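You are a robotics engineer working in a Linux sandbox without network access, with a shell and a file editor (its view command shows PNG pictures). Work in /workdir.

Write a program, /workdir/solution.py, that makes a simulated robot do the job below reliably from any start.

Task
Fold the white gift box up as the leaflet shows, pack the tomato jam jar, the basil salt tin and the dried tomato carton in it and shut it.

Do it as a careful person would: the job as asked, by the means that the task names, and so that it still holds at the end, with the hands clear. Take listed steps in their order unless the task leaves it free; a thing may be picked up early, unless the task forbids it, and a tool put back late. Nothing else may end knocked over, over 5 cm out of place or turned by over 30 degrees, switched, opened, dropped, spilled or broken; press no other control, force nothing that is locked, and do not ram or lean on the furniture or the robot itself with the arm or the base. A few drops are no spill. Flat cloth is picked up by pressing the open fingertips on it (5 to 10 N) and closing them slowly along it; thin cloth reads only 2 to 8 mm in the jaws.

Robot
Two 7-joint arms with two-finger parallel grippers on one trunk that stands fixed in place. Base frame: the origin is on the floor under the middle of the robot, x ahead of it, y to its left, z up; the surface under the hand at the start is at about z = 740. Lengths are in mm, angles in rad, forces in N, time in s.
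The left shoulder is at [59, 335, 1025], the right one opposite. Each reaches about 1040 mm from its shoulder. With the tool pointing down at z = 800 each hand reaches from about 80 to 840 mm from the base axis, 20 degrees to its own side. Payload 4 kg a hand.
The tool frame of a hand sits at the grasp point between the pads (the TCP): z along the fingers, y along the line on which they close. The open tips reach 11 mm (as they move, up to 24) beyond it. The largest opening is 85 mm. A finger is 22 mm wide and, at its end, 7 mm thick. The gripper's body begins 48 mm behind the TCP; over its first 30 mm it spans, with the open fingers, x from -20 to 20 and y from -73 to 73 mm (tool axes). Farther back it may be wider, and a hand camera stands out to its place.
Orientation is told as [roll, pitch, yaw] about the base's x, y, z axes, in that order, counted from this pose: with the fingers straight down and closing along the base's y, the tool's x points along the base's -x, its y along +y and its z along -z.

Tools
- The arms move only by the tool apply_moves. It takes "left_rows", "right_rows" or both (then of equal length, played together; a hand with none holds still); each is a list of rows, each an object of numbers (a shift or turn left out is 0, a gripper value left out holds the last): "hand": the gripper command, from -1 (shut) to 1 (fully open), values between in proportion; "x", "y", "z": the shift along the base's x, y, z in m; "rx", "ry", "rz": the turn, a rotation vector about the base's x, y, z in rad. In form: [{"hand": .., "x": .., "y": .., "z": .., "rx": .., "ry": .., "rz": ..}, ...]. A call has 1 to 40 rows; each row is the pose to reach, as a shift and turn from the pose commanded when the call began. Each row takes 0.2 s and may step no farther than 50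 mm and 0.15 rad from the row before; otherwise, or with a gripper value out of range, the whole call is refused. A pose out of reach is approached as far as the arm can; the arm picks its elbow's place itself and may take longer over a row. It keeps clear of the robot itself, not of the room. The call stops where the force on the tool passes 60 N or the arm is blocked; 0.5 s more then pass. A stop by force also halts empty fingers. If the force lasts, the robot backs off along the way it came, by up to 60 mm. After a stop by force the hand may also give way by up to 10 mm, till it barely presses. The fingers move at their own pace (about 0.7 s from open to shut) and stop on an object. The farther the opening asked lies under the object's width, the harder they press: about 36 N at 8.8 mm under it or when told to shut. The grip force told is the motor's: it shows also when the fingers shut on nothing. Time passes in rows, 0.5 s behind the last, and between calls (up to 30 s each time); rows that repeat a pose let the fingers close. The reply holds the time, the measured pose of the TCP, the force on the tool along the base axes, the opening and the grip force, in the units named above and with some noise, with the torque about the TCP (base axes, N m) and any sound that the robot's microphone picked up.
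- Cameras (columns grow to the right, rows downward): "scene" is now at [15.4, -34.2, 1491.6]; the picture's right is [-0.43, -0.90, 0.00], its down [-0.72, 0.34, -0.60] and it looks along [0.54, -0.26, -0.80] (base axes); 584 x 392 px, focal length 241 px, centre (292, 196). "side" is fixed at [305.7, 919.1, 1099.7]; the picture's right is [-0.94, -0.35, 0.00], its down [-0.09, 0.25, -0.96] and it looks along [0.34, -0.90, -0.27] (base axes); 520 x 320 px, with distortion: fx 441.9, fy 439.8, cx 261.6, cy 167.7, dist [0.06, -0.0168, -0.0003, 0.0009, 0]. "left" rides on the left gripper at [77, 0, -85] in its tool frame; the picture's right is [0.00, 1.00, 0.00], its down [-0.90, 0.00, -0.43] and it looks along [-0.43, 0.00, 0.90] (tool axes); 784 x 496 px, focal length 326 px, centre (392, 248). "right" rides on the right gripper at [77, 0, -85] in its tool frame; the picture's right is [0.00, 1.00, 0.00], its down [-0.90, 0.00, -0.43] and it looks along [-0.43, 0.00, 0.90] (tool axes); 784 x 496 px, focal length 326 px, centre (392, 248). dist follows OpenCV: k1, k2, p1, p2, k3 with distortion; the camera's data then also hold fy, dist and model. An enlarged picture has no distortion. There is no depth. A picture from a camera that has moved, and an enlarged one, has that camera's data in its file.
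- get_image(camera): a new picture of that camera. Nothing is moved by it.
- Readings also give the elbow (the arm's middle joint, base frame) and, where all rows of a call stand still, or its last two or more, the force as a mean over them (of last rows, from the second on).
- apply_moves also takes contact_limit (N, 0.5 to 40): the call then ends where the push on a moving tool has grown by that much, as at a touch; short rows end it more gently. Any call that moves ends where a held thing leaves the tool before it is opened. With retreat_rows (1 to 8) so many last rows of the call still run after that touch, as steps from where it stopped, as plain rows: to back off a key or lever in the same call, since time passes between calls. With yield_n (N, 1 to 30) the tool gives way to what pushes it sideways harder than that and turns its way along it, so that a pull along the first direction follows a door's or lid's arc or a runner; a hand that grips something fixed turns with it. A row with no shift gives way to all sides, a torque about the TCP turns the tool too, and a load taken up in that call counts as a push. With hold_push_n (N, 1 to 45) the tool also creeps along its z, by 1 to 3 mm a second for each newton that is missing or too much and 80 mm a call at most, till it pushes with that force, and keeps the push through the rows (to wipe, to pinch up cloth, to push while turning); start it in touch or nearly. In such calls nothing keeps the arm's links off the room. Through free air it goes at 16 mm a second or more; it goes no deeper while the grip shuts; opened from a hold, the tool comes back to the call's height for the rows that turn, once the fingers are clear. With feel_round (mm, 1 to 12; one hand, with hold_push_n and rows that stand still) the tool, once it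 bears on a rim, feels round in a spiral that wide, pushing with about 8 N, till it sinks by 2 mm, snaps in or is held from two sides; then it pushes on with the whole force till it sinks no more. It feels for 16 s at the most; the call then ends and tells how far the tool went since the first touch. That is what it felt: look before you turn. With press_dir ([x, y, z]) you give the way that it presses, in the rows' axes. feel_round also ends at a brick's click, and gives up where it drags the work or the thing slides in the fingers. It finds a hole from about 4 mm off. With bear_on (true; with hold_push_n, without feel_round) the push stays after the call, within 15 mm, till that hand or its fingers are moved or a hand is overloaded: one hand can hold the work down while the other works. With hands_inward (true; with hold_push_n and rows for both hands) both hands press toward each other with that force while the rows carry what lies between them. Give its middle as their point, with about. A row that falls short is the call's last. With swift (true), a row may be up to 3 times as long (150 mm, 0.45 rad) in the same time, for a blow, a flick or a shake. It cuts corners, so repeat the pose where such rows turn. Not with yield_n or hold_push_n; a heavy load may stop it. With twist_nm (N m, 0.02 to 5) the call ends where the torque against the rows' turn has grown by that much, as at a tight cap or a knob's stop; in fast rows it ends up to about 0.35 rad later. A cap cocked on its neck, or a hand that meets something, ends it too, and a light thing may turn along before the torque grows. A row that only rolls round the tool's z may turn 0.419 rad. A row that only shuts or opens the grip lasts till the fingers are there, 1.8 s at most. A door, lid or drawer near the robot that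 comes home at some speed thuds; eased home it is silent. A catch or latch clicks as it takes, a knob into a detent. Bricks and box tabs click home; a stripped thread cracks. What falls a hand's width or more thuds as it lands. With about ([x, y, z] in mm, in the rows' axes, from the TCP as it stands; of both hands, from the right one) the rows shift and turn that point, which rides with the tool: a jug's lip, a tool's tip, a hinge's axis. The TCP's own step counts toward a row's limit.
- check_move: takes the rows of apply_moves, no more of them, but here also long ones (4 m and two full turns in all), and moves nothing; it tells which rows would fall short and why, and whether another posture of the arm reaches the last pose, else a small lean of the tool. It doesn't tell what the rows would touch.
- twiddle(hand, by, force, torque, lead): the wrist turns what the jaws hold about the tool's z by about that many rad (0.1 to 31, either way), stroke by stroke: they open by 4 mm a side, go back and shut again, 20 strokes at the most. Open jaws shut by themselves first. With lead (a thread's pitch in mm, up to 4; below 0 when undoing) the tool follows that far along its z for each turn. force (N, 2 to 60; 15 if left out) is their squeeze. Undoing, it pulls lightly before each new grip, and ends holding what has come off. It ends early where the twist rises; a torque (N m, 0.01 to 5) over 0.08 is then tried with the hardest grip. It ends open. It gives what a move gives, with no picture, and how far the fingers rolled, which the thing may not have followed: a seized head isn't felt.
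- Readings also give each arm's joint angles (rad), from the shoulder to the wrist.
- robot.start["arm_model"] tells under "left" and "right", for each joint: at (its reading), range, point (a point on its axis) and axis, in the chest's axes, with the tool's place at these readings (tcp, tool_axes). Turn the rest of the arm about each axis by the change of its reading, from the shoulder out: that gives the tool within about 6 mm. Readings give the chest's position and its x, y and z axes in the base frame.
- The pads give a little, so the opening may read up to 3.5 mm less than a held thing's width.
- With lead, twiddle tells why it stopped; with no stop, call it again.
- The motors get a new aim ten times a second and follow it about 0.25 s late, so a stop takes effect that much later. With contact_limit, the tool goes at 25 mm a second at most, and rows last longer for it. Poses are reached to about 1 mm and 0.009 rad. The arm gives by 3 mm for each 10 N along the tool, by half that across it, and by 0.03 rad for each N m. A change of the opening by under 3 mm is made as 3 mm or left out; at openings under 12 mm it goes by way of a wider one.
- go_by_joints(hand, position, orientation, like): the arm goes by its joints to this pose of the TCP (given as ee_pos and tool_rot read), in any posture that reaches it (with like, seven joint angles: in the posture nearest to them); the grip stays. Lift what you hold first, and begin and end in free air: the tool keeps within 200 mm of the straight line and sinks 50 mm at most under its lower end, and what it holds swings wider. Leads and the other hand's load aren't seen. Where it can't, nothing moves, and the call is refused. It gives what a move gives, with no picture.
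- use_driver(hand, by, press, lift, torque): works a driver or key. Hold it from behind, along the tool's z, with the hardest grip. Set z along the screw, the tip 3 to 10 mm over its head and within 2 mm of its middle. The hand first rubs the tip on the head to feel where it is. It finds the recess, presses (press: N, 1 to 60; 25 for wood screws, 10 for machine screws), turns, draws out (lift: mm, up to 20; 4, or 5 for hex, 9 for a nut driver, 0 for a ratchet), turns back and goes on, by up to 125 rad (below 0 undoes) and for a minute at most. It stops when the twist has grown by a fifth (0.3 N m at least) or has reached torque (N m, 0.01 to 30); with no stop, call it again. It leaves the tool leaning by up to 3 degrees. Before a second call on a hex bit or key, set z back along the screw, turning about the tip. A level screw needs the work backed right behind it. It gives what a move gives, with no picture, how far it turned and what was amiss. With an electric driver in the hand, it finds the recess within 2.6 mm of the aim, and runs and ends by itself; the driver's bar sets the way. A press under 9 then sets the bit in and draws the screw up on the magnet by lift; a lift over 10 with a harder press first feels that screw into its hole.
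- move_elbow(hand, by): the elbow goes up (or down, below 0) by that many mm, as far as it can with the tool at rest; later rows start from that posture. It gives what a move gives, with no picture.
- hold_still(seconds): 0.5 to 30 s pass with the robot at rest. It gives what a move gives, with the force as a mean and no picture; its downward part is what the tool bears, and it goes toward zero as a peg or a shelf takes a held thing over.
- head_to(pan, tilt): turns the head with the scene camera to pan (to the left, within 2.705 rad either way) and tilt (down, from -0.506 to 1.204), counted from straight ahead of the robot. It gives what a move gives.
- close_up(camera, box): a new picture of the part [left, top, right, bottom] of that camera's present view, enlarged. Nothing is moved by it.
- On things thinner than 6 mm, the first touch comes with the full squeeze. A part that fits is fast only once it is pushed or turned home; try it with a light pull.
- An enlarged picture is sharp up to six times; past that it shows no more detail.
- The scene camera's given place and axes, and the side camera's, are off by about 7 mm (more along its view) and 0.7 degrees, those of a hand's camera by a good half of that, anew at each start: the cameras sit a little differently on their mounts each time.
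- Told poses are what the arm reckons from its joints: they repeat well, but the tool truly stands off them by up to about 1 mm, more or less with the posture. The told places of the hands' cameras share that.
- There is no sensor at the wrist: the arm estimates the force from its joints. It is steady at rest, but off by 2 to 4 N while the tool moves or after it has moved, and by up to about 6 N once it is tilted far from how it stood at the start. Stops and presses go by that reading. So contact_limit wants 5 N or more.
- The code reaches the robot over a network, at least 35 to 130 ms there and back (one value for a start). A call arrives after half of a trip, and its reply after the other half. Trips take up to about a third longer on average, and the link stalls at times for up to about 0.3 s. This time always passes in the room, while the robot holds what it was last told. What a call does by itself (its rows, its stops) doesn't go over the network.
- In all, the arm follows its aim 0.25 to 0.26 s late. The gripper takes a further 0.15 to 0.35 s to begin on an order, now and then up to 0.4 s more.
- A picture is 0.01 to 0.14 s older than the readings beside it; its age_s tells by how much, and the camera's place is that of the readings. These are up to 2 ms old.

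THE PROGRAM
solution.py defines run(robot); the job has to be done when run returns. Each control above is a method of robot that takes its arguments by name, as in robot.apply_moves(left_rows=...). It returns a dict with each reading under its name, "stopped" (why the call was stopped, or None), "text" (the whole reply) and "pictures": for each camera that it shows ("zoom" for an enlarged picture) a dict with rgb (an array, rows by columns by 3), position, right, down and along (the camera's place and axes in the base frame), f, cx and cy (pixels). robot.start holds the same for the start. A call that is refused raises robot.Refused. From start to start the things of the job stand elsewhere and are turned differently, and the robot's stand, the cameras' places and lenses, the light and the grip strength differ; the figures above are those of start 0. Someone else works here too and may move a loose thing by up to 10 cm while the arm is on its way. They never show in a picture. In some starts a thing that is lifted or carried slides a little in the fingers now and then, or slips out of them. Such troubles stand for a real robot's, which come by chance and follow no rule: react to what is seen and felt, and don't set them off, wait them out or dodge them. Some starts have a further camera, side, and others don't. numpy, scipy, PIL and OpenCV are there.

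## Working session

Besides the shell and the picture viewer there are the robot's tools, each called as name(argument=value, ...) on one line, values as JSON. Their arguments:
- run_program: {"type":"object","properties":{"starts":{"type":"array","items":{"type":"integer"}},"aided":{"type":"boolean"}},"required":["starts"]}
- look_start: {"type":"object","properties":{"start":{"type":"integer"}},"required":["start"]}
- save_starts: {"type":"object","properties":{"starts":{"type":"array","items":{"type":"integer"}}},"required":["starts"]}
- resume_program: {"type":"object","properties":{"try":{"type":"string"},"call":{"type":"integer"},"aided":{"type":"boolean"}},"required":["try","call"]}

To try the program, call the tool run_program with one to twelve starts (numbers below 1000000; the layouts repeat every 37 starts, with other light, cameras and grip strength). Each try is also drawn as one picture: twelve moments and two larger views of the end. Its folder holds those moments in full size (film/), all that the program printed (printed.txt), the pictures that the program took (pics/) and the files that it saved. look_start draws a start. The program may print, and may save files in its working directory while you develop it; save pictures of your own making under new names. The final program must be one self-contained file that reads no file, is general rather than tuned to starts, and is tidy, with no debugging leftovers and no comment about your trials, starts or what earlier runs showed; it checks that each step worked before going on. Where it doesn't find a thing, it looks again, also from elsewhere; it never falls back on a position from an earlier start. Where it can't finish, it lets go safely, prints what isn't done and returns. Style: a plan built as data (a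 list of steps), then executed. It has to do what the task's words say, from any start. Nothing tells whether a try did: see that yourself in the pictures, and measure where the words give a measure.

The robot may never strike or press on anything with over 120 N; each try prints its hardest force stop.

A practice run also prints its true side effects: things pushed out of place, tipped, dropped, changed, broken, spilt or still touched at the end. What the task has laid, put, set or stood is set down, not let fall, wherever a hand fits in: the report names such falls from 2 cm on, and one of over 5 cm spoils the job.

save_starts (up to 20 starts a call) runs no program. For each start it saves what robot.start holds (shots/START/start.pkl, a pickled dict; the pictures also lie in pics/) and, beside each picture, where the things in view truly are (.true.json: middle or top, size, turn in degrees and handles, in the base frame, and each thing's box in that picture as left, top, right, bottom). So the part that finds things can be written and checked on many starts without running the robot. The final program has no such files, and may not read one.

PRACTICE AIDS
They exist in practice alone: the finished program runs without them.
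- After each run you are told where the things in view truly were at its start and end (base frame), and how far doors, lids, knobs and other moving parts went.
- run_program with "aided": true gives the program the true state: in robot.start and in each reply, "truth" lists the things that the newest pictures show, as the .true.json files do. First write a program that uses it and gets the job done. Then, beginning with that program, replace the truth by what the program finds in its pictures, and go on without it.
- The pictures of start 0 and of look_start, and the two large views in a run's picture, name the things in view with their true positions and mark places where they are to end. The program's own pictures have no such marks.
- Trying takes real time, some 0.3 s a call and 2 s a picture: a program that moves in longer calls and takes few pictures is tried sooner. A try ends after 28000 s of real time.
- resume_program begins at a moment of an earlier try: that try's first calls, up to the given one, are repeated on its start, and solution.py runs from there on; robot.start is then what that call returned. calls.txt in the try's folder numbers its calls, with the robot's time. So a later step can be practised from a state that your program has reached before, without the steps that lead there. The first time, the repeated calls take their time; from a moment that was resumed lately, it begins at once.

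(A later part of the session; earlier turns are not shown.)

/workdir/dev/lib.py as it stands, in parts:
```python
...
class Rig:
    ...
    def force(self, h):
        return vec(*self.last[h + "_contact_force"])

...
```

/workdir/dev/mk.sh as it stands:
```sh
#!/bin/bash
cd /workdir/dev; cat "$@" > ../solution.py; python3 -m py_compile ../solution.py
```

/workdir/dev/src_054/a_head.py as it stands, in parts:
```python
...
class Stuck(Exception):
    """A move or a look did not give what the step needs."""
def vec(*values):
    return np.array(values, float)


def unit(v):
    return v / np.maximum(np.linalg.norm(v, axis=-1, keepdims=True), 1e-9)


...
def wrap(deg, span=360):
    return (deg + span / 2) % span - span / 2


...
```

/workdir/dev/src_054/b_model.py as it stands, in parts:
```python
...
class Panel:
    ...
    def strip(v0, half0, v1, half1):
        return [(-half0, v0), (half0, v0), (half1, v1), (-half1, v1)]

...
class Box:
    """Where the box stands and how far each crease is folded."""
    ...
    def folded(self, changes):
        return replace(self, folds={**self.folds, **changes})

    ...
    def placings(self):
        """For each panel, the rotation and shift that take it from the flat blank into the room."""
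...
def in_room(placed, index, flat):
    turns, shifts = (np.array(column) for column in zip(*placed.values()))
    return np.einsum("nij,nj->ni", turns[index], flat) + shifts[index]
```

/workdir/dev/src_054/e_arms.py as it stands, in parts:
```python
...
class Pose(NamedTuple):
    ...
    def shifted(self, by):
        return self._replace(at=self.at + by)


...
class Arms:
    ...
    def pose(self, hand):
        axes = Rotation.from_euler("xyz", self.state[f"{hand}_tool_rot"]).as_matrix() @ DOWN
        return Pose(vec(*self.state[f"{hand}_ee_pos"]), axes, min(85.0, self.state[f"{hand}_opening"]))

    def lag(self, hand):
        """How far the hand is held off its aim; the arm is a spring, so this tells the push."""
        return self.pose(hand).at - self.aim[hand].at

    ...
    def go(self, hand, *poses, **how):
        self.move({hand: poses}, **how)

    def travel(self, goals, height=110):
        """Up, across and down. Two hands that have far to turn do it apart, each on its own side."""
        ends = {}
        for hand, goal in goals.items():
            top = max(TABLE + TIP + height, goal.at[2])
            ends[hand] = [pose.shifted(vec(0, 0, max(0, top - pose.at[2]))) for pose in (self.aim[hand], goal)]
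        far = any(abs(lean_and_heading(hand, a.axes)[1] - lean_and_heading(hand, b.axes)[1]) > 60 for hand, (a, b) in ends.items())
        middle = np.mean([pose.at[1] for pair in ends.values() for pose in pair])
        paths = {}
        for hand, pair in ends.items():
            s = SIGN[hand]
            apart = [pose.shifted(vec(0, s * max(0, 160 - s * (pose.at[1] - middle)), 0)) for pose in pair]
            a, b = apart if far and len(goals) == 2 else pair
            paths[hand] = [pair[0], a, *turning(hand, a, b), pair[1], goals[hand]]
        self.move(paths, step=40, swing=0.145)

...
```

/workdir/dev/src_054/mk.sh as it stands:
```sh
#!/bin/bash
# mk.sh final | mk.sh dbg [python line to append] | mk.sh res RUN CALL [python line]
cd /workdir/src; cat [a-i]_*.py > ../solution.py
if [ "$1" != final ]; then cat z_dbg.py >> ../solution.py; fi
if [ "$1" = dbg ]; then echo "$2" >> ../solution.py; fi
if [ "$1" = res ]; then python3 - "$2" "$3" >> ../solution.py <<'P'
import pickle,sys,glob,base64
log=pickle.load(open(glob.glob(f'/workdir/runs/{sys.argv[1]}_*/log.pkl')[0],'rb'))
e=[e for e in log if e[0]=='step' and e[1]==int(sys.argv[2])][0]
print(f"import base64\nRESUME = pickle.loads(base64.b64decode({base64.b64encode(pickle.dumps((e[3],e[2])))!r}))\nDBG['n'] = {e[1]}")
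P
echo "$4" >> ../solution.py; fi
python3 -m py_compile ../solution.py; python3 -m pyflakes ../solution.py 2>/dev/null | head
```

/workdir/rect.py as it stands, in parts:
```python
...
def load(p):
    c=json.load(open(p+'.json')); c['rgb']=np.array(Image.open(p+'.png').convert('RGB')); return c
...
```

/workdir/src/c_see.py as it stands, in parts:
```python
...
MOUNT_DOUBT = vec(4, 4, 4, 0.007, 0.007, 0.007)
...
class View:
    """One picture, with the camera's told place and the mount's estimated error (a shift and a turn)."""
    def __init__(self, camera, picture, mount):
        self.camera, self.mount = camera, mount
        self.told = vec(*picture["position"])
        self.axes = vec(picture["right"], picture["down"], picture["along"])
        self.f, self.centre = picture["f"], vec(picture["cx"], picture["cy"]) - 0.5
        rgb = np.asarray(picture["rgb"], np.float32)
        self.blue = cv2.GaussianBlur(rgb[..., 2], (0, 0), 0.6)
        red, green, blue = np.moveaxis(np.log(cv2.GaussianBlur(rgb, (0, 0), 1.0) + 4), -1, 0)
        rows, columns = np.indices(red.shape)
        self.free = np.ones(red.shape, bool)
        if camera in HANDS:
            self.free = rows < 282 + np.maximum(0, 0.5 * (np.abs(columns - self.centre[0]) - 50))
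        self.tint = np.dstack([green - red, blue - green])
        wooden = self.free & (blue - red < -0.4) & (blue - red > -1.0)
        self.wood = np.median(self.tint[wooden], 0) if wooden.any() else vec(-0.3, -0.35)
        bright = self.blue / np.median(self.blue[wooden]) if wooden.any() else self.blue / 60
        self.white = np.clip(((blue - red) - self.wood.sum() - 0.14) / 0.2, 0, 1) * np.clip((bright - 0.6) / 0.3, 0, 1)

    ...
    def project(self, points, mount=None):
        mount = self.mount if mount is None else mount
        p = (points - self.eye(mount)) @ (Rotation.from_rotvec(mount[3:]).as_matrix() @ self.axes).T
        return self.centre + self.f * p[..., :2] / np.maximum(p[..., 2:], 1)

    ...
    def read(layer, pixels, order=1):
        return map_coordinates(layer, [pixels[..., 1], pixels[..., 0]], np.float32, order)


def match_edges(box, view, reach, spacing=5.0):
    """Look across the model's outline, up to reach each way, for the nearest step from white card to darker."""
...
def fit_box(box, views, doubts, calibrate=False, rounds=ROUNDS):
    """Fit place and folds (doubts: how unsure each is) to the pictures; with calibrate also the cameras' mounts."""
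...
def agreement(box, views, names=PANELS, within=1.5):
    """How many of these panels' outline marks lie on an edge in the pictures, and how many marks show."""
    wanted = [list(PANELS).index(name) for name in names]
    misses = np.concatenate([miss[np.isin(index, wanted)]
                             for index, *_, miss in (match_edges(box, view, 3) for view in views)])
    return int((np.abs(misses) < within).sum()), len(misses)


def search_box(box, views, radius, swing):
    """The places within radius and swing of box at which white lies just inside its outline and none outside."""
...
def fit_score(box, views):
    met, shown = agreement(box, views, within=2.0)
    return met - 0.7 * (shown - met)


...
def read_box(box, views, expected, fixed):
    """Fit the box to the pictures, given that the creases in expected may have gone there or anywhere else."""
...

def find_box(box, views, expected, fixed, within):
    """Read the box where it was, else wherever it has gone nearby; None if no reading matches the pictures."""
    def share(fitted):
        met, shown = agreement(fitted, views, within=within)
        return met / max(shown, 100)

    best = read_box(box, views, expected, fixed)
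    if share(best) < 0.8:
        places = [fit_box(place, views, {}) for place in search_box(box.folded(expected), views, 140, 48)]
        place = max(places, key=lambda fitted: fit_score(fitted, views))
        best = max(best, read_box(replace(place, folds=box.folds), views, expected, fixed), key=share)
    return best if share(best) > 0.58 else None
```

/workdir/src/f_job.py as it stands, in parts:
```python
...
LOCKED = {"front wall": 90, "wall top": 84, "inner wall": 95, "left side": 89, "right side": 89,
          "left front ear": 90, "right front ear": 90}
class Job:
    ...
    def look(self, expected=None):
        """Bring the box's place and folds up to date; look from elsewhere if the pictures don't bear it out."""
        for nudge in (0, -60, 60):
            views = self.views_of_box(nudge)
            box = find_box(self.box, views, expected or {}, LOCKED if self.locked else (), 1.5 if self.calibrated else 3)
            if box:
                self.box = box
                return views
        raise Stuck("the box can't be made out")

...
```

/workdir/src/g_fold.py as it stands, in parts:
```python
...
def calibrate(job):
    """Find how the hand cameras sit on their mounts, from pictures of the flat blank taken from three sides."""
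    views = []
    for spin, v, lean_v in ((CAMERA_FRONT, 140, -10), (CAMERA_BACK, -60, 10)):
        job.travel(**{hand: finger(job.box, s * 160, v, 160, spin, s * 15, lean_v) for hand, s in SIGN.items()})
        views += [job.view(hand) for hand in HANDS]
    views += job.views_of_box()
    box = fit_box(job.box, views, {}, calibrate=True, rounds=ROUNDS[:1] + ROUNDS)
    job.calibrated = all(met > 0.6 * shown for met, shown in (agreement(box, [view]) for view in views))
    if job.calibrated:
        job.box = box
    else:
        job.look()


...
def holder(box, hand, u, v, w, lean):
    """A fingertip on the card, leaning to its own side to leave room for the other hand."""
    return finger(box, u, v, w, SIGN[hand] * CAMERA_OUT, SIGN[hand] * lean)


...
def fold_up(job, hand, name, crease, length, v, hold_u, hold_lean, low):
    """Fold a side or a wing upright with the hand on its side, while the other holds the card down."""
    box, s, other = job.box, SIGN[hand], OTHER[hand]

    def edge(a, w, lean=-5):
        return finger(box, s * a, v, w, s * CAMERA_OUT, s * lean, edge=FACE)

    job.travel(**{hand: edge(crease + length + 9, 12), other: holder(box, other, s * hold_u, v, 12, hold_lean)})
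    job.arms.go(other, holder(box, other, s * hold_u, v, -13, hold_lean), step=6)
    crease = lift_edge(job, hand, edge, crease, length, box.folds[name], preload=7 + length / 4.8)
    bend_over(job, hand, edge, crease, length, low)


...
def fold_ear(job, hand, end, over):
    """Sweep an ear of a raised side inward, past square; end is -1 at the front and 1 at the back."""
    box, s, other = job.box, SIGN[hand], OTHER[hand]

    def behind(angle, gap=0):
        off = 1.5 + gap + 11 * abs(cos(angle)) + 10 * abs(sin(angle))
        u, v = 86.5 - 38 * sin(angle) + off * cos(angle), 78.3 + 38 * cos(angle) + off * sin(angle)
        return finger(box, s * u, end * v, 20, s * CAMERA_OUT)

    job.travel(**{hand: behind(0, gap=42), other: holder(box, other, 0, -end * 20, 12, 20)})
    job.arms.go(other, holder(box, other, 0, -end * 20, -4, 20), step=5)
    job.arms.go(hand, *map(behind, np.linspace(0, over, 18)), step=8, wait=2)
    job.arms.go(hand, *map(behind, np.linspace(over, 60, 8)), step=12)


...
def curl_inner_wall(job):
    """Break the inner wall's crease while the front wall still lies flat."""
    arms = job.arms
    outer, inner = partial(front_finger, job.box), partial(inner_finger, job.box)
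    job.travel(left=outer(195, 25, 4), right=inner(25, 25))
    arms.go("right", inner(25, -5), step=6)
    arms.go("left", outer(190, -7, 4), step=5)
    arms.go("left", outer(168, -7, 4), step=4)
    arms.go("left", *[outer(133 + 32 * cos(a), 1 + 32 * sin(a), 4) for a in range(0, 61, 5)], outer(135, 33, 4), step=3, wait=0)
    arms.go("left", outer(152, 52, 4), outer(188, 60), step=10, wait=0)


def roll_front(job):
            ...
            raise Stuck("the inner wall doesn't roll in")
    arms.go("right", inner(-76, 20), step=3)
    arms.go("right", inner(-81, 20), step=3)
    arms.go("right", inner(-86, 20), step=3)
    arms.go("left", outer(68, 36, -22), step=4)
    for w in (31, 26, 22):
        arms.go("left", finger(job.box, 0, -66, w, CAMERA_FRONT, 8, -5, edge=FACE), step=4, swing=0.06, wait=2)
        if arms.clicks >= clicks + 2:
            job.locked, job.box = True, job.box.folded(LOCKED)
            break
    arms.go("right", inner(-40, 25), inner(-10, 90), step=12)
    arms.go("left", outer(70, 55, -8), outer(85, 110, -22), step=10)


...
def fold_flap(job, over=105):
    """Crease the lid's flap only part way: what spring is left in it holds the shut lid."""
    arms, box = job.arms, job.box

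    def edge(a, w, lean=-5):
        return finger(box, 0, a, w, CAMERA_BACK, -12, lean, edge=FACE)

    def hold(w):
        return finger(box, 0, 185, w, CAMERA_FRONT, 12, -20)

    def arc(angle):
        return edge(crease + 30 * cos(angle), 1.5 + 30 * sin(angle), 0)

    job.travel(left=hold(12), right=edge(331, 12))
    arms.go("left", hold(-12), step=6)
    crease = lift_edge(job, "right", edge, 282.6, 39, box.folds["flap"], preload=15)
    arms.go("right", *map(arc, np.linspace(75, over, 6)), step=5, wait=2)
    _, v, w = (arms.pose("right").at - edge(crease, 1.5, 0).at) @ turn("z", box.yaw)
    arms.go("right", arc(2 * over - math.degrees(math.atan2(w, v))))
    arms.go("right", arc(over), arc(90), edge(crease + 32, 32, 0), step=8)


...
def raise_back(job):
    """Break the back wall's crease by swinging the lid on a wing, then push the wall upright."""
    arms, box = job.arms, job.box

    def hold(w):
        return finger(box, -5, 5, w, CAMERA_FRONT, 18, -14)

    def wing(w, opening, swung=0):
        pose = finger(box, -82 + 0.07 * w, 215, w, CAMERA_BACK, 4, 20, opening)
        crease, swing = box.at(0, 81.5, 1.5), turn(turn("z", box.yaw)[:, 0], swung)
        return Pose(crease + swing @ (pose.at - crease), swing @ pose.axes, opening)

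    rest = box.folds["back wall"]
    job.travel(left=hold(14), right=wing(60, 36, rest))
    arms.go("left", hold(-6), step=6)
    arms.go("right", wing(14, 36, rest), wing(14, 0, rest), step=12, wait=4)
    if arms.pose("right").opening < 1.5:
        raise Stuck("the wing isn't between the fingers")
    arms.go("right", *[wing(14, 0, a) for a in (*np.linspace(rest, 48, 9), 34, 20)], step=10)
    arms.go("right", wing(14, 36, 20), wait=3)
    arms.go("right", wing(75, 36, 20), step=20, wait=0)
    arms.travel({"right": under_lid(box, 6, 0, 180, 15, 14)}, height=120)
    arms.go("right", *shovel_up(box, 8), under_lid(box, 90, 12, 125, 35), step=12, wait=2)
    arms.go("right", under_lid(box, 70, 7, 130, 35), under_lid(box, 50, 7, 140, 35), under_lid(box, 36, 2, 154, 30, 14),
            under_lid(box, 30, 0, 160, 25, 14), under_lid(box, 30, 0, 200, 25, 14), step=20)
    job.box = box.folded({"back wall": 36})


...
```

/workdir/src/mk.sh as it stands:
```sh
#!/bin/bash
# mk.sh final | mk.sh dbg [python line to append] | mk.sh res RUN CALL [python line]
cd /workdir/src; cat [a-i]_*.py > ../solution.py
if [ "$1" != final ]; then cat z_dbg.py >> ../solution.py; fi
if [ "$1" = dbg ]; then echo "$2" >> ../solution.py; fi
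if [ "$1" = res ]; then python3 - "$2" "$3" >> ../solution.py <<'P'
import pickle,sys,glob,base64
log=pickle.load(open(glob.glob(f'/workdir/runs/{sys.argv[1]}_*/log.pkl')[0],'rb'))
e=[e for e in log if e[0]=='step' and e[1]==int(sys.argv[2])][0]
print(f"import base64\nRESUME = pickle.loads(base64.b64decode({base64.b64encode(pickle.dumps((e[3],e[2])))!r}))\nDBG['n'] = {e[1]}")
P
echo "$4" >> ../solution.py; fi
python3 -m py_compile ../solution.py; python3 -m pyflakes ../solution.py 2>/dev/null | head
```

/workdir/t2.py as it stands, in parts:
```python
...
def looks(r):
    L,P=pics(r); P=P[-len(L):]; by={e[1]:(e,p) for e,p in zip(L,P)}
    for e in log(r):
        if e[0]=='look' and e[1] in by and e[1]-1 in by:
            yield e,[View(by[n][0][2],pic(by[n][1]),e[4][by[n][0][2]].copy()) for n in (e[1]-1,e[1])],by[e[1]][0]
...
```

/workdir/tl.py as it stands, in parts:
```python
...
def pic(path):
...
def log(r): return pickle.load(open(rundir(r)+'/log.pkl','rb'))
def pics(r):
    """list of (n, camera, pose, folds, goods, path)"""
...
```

View /workdir/v.png

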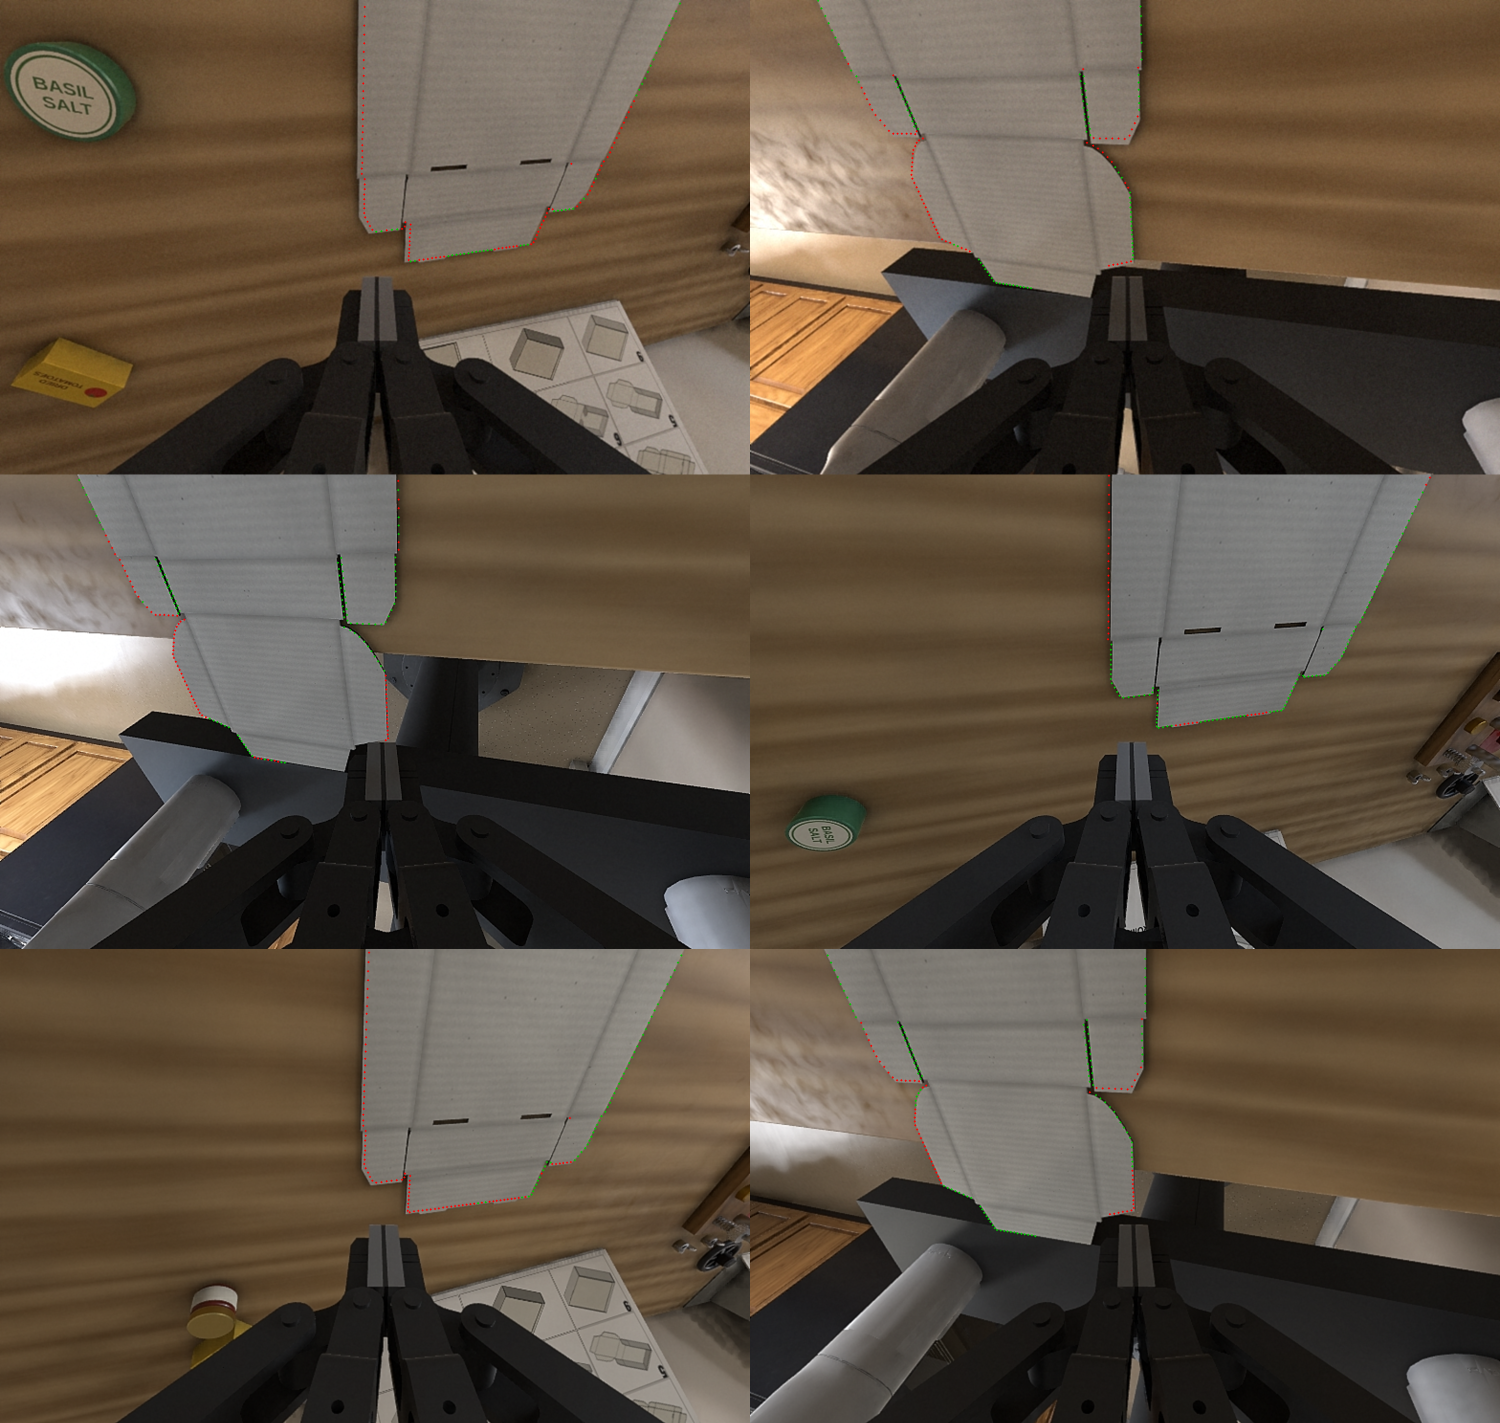

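```bash
cd /workdir; cat > t1.py <<'E'
from tl import *
for s in (0,25,7,16):
    L,P=pics((55,s))
    n0=[e for e in log((55,s)) if e[0]=='step' and e[2].startswith('slide')][0][1]
    sel=[(e,p) for e,p in zip(L,P) if e[1]>n0][:18 if s!=7 else 6]
    print(s,{k:v for k,v in json.load(open(sel[1][1].replace('.png','.json'))).items() if k not in('position','right','down','along')})
    for e,p in sel:
      if e[2]=='right':
        m=np.zeros(6); v=View(e[2],pic(p),m); b=Box(*e[3][:3])
        for it in range(8):
            index,flat,pixels,per_mm,miss=match_edges(b,v,[12,12,8,8,5,3,3,3][it]); ok=np.isfinite(miss)
            pts=in_room(b.placings(),index[ok],flat[ok]); tgt=pixels[ok]+miss[ok,None]*per_mm[ok]; n=unit(per_mm[ok])
            from scipy.optimize import least_squares
            m[:]=least_squares(lambda q:np.r_[((v.project(pts,q)-tgt)*n).sum(1),0.3*q/MOUNT_DOUBT],m,loss='cauchy',x_scale=MOUNT_DOUBT).x
        print('  ',e[1],m[:3].round(1),(m[3:]*1000).round(1),agreement(b,[v]),pic(p).get('age_s'))
E
python3 t1.py;  cut -c1-200 runs/055_start0/moves.txt | sed -n '/check the hand/,+4p'; grep -h '"dist"' -l shots/*/pics/*_{left,right,scene}.json | wc -l
```

```text
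0 {'f': 326.3, 'cx': 392.0, 'cy': 248.0, 'age_s': 0.046}
   34 [-2.3 -1.6  2.9] [-3.4  8.5 -6.8] (125, 179) 0.046
   37 [-0.3 -1.   5.1] [-5.3 -1.9 -7.2] (132, 143) 0.022
   40 [-1.1 -0.4  5.4] [ 4.2  4.8 -6.9] (223, 250) 0.019
   43 [-1.  -0.5  5.4] [ 4.3  5.1 -6.6] (224, 251) 0.027
   46 [-2.7 -0.8  2.3] [-4.4  6.1 -8.4] (124, 177) 0.038
   49 [ 0.2 -0.8  4.9] [-5.4 -1.4 -6.3] (130, 143) 0.035
   52 [-0.8 -0.5  5.4] [ 4.4  5.4 -6.8] (222, 250) 0.038
   55 [-0.9 -0.5  5.5] [ 4.   5.4 -6.8] (223, 251) 0.023
   58 [-3.  -0.6  2.3] [-4.5  5.6 -8.7] (125, 177) 0.024
25 {'f': 326.3, 'cx': 392.0, 'cy': 248.0, 'age_s': 0.017}
   38 [-5. -3. -1.] [-0.3 -6.3 10.7] (138, 182) 0.017
   41 [-4.9 -0.   2.9] [ -5.5 -13.3   9.1] (134, 146) 0.018
   44 [-5.9 -1.4  1.9] [ 4.2 -6.7  7.2] (205, 250) 0.038
   47 [-5.8 -1.4  1.9] [ 3.9 -6.7  7.2] (205, 250) 0.02
   50 [-6.2 -2.2 -1.9] [-1.8 -7.2  6.4] (132, 178) 0.016
   53 [-4.1 -1.6  2.1] [ -3.8 -11.2   5.9] (131, 144) 0.04
   56 [-4.7 -1.3  2.1] [ 3.8 -4.5  4.8] (205, 251) 0.02
   59 [-4.7 -1.1  2. ] [ 3.6 -4.5  4.5] (206, 251) 0.023
   62 [-6.8 -0.7 -1.1] [-3.8 -5.2  3.6] (133, 179) 0.024
7 {'f': 326.3, 'cx': 392.0, 'cy': 248.0, 'age_s': 0.027}
   37 [-0.6 -3.8  7.5] [ 6.  -5.   5.3] (115, 176) 0.027
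   40 [-1.1  1.9 13.3] [ -2.9 -13.7   7.4] (132, 141) 0.049
   43 [-3.6 -2.1 10.9] [ 8.9 -9.7  4.9] (226, 253) 0.049
16 {'f': 326.3, 'cx': 392.0, 'cy': 248.0, 'age_s': 0.038}
   20 [-2.7  0.2 -5.3] [  3.3   1.  -12. ] (104, 179) 0.038
   23 [-6.   2.4  1.2] [-2.9 -1.9 -7.1] (125, 139) 0.019
   26 [-4.7 -1.2 -1.4] [ 5.9  2.5 -9.2] (197, 255) 0.039
   29 [-4.6 -1.2 -1.5] [ 6.   2.5 -9.4] (198, 255) 0.039
   32 [-0.5  0.  -3.1] [ 2.1  8.  -9.2] (105, 184) 0.033
   35 [-6.   3.2  1.2] [-3.7 -1.6 -6.2] (128, 142) 0.017
   38 [-4.3 -1.1 -1.8] [ 6.1  2.2 -9.1] (196, 252) 0.037
   41 [-4.4 -1.1 -1.7] [ 6.   1.9 -9.1] (200, 252) 0.034
   44 [-1.7  0.1 -4. ] [  2.7   4.  -10.3] (114, 183) 0.031
== check the hand cameras
32 t=71.4 calibrate:691 L[160.9,140.3,160.4] e1.1 f[-1,-2,0] R[-160.0,139.9,160.7] e0.8 f[-2,0,-1] elb-250 box490,173,87,0
35 t=77.1 calibrate:691 L[161.1,-59.6,160.0] e1.1 f[1,1,1] R[-159.5,-59.2,160.3] e0.9 f[-2,1,0] elb-330 box490,173,87,0
38 t=85.6 views_of_box:603 L[80.2,58.8,149.9] e0.3 f[1,0,-1] R[-79.4,52.2,150.1] e1.1 f[-1,0,1] elb-150 box490,173,87,0
41 t=86.9 views_of_box:603 L[80.5,58.8,149.8] e0.6 f[1,1,-1] R[-79.7,51.9,150.4] e0.8 f[-1,0,1] elb-151 box490,173,87,0
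0
```

```bash
cd /workdir; grep -h "fold_up:75[0-9]\|fold_up:7[0-9][0-9]" runs/053_start4/moves.txt runs/055_start7/moves.txt | cut -c1-130 | awk 'NR%2==0'; echo; python3 - <<'E'
import re,glob
for f in ['runs/053_start4/moves.txt','runs/055_start7/moves.txt','runs/055_start0/moves.txt','runs/055_start25/moves.txt']:
    best={}
    for l in open(f):
        if l.startswith('=='): step=l.strip()
        for m in re.finditer(r'([LR])\[[^\]]*\] e([\d.]+) f\[([^\]]*)\]',l):
            F=sum(float(x)**2 for x in m[3].split(','))**.5
            if F>best.get(step,(0,))[0]: best[step]=(round(F),m[1],m[2])
    print(f,[(k[-14:],*v) for k,v in best.items() if v[0]>24])
E
head -12 runs/055_start25/moves.txt | cut -c1-160
```

```text
128 t=313.2 fold_up:732 L[140.8,215.4,12.9] e0.7 f[-1,-2,-1] R[8.4,215.3,5.9] e18.9 f[-10,6,32] elb-62 box570,169,90,0
138 t=337.0 fold_up:732 L[-8.2,214.3,5.7] e18.7 f[3,3,54] R[-141.0,215.5,13.8] e1.1 f[0,1,2] elb-44 box571,168,91,0
45 t=97.8 fold_up:753 L[154.6,0.7,13.3] e0.9 f[0,0,0] R[0.3,-0.9,6.5] e19.5 f[-7,7,30] elb-115 box489,169,89,0
55 t=119.7 fold_up:753 L[0.7,0.5,6.9] e19.9 f[5,7,44] R[-155.1,0.7,13.5] e1.0 f[1,-1,0] elb-73 box490,163,89,0
138 t=324.6 fold_up:753 L[141.2,215.5,13.1] e0.6 f[2,-1,0] R[8.6,214.8,5.8] e18.8 f[-9,6,32] elb-67 box570,172,90,0
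148 t=347.5 fold_up:753 L[-6.8,214.4,6.6] e0.0 f[2,-2,4] R[-141.6,215.3,12.9] e0.0 f[1,-2,0] elb-50 box570,170,90,0 stopped in row
155 t=361.9 fold_up:753 L[-8.7,213.9,6.7] e0.0 f[1,-1,7] R[-141.1,215.0,12.7] e0.0 f[1,-1,-1] elb-50 box567,170,90,0 stopped in ro
162 t=376.4 fold_up:753 L[-8.1,214.7,6.7] e0.0 f[2,0,6] R[-141.7,215.3,12.5] e0.0 f[1,-1,-2] elb-50 box565,171,90,0 stopped in row

runs/053_start4/moves.txt [(' front wall in', 35, 'L', '21.4'), (' the left wing', 37, 'R', '18.9'), ('the right wing', 54, 'L', '18.7'), ('rease the flap', 45, 'L', '17.9')]
runs/055_start7/moves.txt [(' the left side', 32, 'R', '19.5'), ('the right side', 45, 'L', '20.3'), ('ight front ear', 26, 'L', '10.4'), ('the inner wall', 30, 'R', '17.4'), (' front wall in', 36, 'L', '22.5'), (' the left wing', 38, 'R', '19.0')]
runs/055_start0/moves.txt []
runs/055_start25/moves.txt []
== find the blank
8 t=28.5 views_of_box:603 L[65.2,8.1,149.6] e0.4 f[1,1,2] R[-65.0,102.4,149.9] e0.9 f[0,0,0] elb-241 box531,-4,126,0
11 t=31.6 views_of_box:603 L[101.0,57.0,149.8] e1.0 f[1,0,0] R[-29.5,150.7,150.2] e0.8 f[1,-2,0] elb-255 box531,-4,126,0
14 t=34.8 views_of_box:603 L[30.4,-41.0,149.1] e1.1 f[0,1,1] R[-99.7,53.3,150.3] e0.7 f[1,-1,0] elb-233 box531,-4,126,0
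17 t=38.1 back_off:564 L[30.5,-40.5,149.4] e0.7 f[0,1,1] o11.9 R[-99.7,53.6,150.1] e0.8 f[2,0,0] o11.9 elb-233 box531,-4,126,0
18 t=40.3 back_off:565 L[41.3,-48.2,197.8] e0.4 f[1,1,0] o11.9 R[-109.9,61.6,198.7] e0.7 f[1,-2,0] o11.9 elb-245 box531,-4,126,0
26 t=60.4 views_of_box:603 L[64.9,8.9,150.4] e0.6 f[1,1,0] R[-64.8,101.4,149.8] e0.5 f[1,-1,-1] elb-244 box531,-4,126,0
  look 527,-5,125.6  err -4.5,-1.3,-0.4 ag336/440
== slide the blank to the work place
29 t=65.1 drag_blank:675 L[101.0,-27.4,14.0] e0.3 f[1,1,2] R[-101.1,27.1,13.5] e0.7 f[1,0,0] elb-226 box531,-4,126,0
30 t=66.7 drag_blank:676 L[100.8,-27.6,4.1] e5.2 f[3,2,11] R[-101.3,26.8,4.1] e5.2 f[0,1,9] elb-225 box531,-4,126,0
31 t=73.2 drag_blank:677 L[247.2,-164.0,4.0] e6.1 f[-1,4,11] R[129.7,6.4,4.3] e6.6 f[-5,0,9] elb-70 box485,171,92,0
```

```bash
cd /workdir/src; python3 - <<'E'
s=open('e_arms.py').read()
s=s.replace('''    def travel(self, goals''','''    def push(self, hand):
        return self.state[f"{hand}_contact_force"][2]

    def press(self, hand, pose, force):
        """Come down on what lies a little above pose, and bear on it with about this force."""
        idle = self.push(hand)
        self.go(hand, pose, step=6)
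        sunk = self.lag(hand)[2]
        if sunk < 2:
            raise Stuck("nothing lies under the fingertip")
        stiffness = np.clip((self.push(hand) - idle) / sunk, 1.5, 3.5)
        if force / stiffness > sunk + 2:
            self.go(hand, pose.shifted(vec(0, 0, sunk - force / stiffness)), step=4)

    def travel(self, goals''')
open('e_arms.py','w').write(s)
s=open('g_fold.py').read()
s=s.replace('''job.arms.go(other, holder(box, other, s * hold_u, v, -13, hold_lean), step=6)''','''job.arms.press(other, holder(box, other, s * hold_u, v, -3, hold_lean), 33)''')
s=s.replace('''job.arms.go(other, holder(box, other, 0, -end * 20, -4, 20), step=5)''','''job.arms.press(other, holder(box, other, 0, -end * 20, -3, 20), 16)''')
s=s.replace('''arms.go("right", inner(25, -5), step=6)''','''arms.press("right", inner(25, 2), 28)''')
s=s.replace('''arms.go("left", hold(-12), step=6)''','''arms.press("left", hold(-3), 33)''').replace('''arms.go("left", hold(-6), step=6)''','''arms.press("left", hold(-3), 24)''')
s=s.replace('''            job.locked, job.box = True, job.box.folded(LOCKED)
            break
''','''            job.locked, job.box = True, job.box.folded(LOCKED)
        if job.locked or arms.push("left") > 46:
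            break
''')
s=s.replace('''    job.calibrated = all(met > 0.6 * shown for met, shown in (agreement(box, [view]) for view in views))
''','''    job.calibrated = share(box, views, 3) > 0.6 and share(box, views[-2:]) > 0.6
''')
open('g_fold.py','w').write(s)
s=open('c_see.py').read()
a=s.index('def find_box')
s=s[:a]+'''def share(box, views, within=1.5):
    met, shown = agreement(box, views, within=within)
    return met / max(shown, 100)


def find_box(box, views, expected, fixed, calibrate):
    """Read the box where it was, else wherever it has gone nearby; None if no reading matches the pictures."""
    best = read_box(box, views, expected, fixed)
    if share(best, views) < 0.8:
        places = [fit_box(place, views, {}) for place in search_box(box.folded(expected), views, 140, 48)]
        place = max(places, key=lambda fitted: fit_score(fitted, views))
        best = max(best, read_box(replace(place, folds=box.folds), views, expected, fixed), key=partial(share, views=views))
    if calibrate:
        best = fit_box(best, views, {}, calibrate)
    return best if share(best, views) > 0.58 else None
'''
open('c_see.py','w').write(s)
s=open('f_job.py').read()
s=s.replace("1.5 if self.calibrated else 3)","not self.calibrated)")
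open('f_job.py','w').write(s)
E
cd /workdir; cat > t1.py <<'E'
from t2 import *
for s in (0,7,16,25):
  n0=[e for e in log((55,s)) if e[0]=='step' and e[2].startswith('slide')][0][1]
  for e,views,t in looks((55,s)):
    if e[1]<=n0:
        b=find_box(Box(*e[2]),views,{},(),True)
        print(s,e[1],b and ('err %.1f %.1f %.1f'%(b.x-t[3][0],b.y-t[3][1],wrap(b.yaw-t[3][2])),round(share(b,views),2)))
E
python3 t1.py; grep -h "raise_back\|fold_flap" runs/053_start4/moves.txt | cut -c1-170
```

```text
0 10 ('err -1.7 -1.8 0.3', 1.0)
0 17 ('err -1.1 -1.5 0.0', 0.9)
0 24 ('err -2.6 -1.7 0.4', 0.91)
0 31 ('err -1.3 -1.7 0.3', 0.93)
7 10 ('err -0.2 -1.7 -0.7', 0.99)
7 20 ('err -0.8 -0.6 -0.3', 0.92)
7 27 ('err -0.1 -2.5 -0.5', 0.93)
7 34 ('err -0.1 -2.9 -0.6', 0.92)
16 10 ('err -3.2 -0.1 0.3', 0.81)
16 17 ('err -3.9 -0.3 0.1', 0.8)
25 16 ('err -1.6 1.5 -0.6', 0.79)
25 28 ('err -2.1 1.1 -0.6', 0.77)
25 35 ('err -2.7 1.8 -0.5', 0.85)
148 t=368.7 fold_flap:862 L[-0.4,184.6,11.6] e0.7 f[0,1,1] R[-0.1,342.2,13.4] e0.5 f[-1,1,2] elb-117 box571,168,91,0
149 t=370.3 fold_flap:863 L[-0.4,184.8,6.0] e17.9 f[2,7,44] R[-0.4,342.8,13.4] e1.1 f[-1,1,2] elb-117 box571,168,91,0
153 t=379.8 fold_flap:865 L[-1.1,180.3,5.8] e18.4 f[3,2,42] R[0.6,284.2,40.7] e10.2 f[-6,2,18] elb-132 box576,168,91,0 FL=98
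154 t=380.8 fold_flap:867 L[-1.1,180.2,5.8] e18.4 f[3,2,42] R[0.5,282.6,40.4] e10.3 f[-5,1,18] elb-133 box576,168,91,0 FL=101
155 t=383.5 fold_flap:868 L[-1.2,180.2,5.9] e18.5 f[3,2,43] R[0.7,325.7,31.8] e0.9 f[0,0,2] elb-119 box576,168,91,0 FL=52
161 t=405.5 raise_back:898 L[-4.9,4.8,13.3] e0.7 f[-1,0,1] R[-77.3,214.1,60.8] e0.9 f[1,1,3] o36.0 elb-109 box574,169,91,0
162 t=407.1 raise_back:899 L[-4.9,4.6,5.2] e11.3 f[2,7,21] R[-77.4,214.4,61.3] e0.5 f[1,1,3] o36.0 elb-110 box574,168,91,0
163 t=410.5 raise_back:900 L[-5.0,4.4,5.2] e11.3 f[2,7,21] R[-80.7,215.2,15.4] e0.4 f[-1,2,2] o3.1 elb-86 box574,168,91,0
164 t=416.1 raise_back:903 L[-4.8,2.9,5.2] e11.4 f[2,5,21] R[-79.5,202.2,58.6] e1.5 f[3,-1,1] o3.1 elb-150 box576,168,91,0
165 t=417.9 raise_back:904 L[-4.9,2.9,5.2] e11.4 f[2,4,20] R[-80.9,202.6,59.1] e0.3 f[0,0,1] o36.0 elb-149 box576,168,91,0
166 t=419.2 raise_back:905 L[-4.9,2.9,5.2] e11.4 f[1,4,20] R[-76.5,181.9,116.0] e0.5 f[0,1,-1] o36.0 elb-162 box576,168,91,0 BW=11
167 t=421.6 raise_back:906 L[-4.9,2.8,5.2] e11.4 f[1,4,20] R[3.9,315.7,8.0] e0.4 f[1,0,1] elb-65 box576,168,91,0
168 t=428.8 raise_back:907 L[-5.0,2.7,5.2] e11.5 f[1,4,20] R[0.3,66.3,165.4] e0.6 f[1,2,2] elb-140 box576,168,91,0 BW=90 LID=11
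169 t=432.8 raise_back:908 L[-5.0,2.7,5.2] e11.5 f[1,4,20] R[3.9,301.9,107.4] e0.7 f[2,0,1] elb-120 box576,168,91,0 BW=34
```

```bash
cd /workdir/src; ./mk.sh dbg 'OVERRIDE=False'
```

```text
(no output)
```

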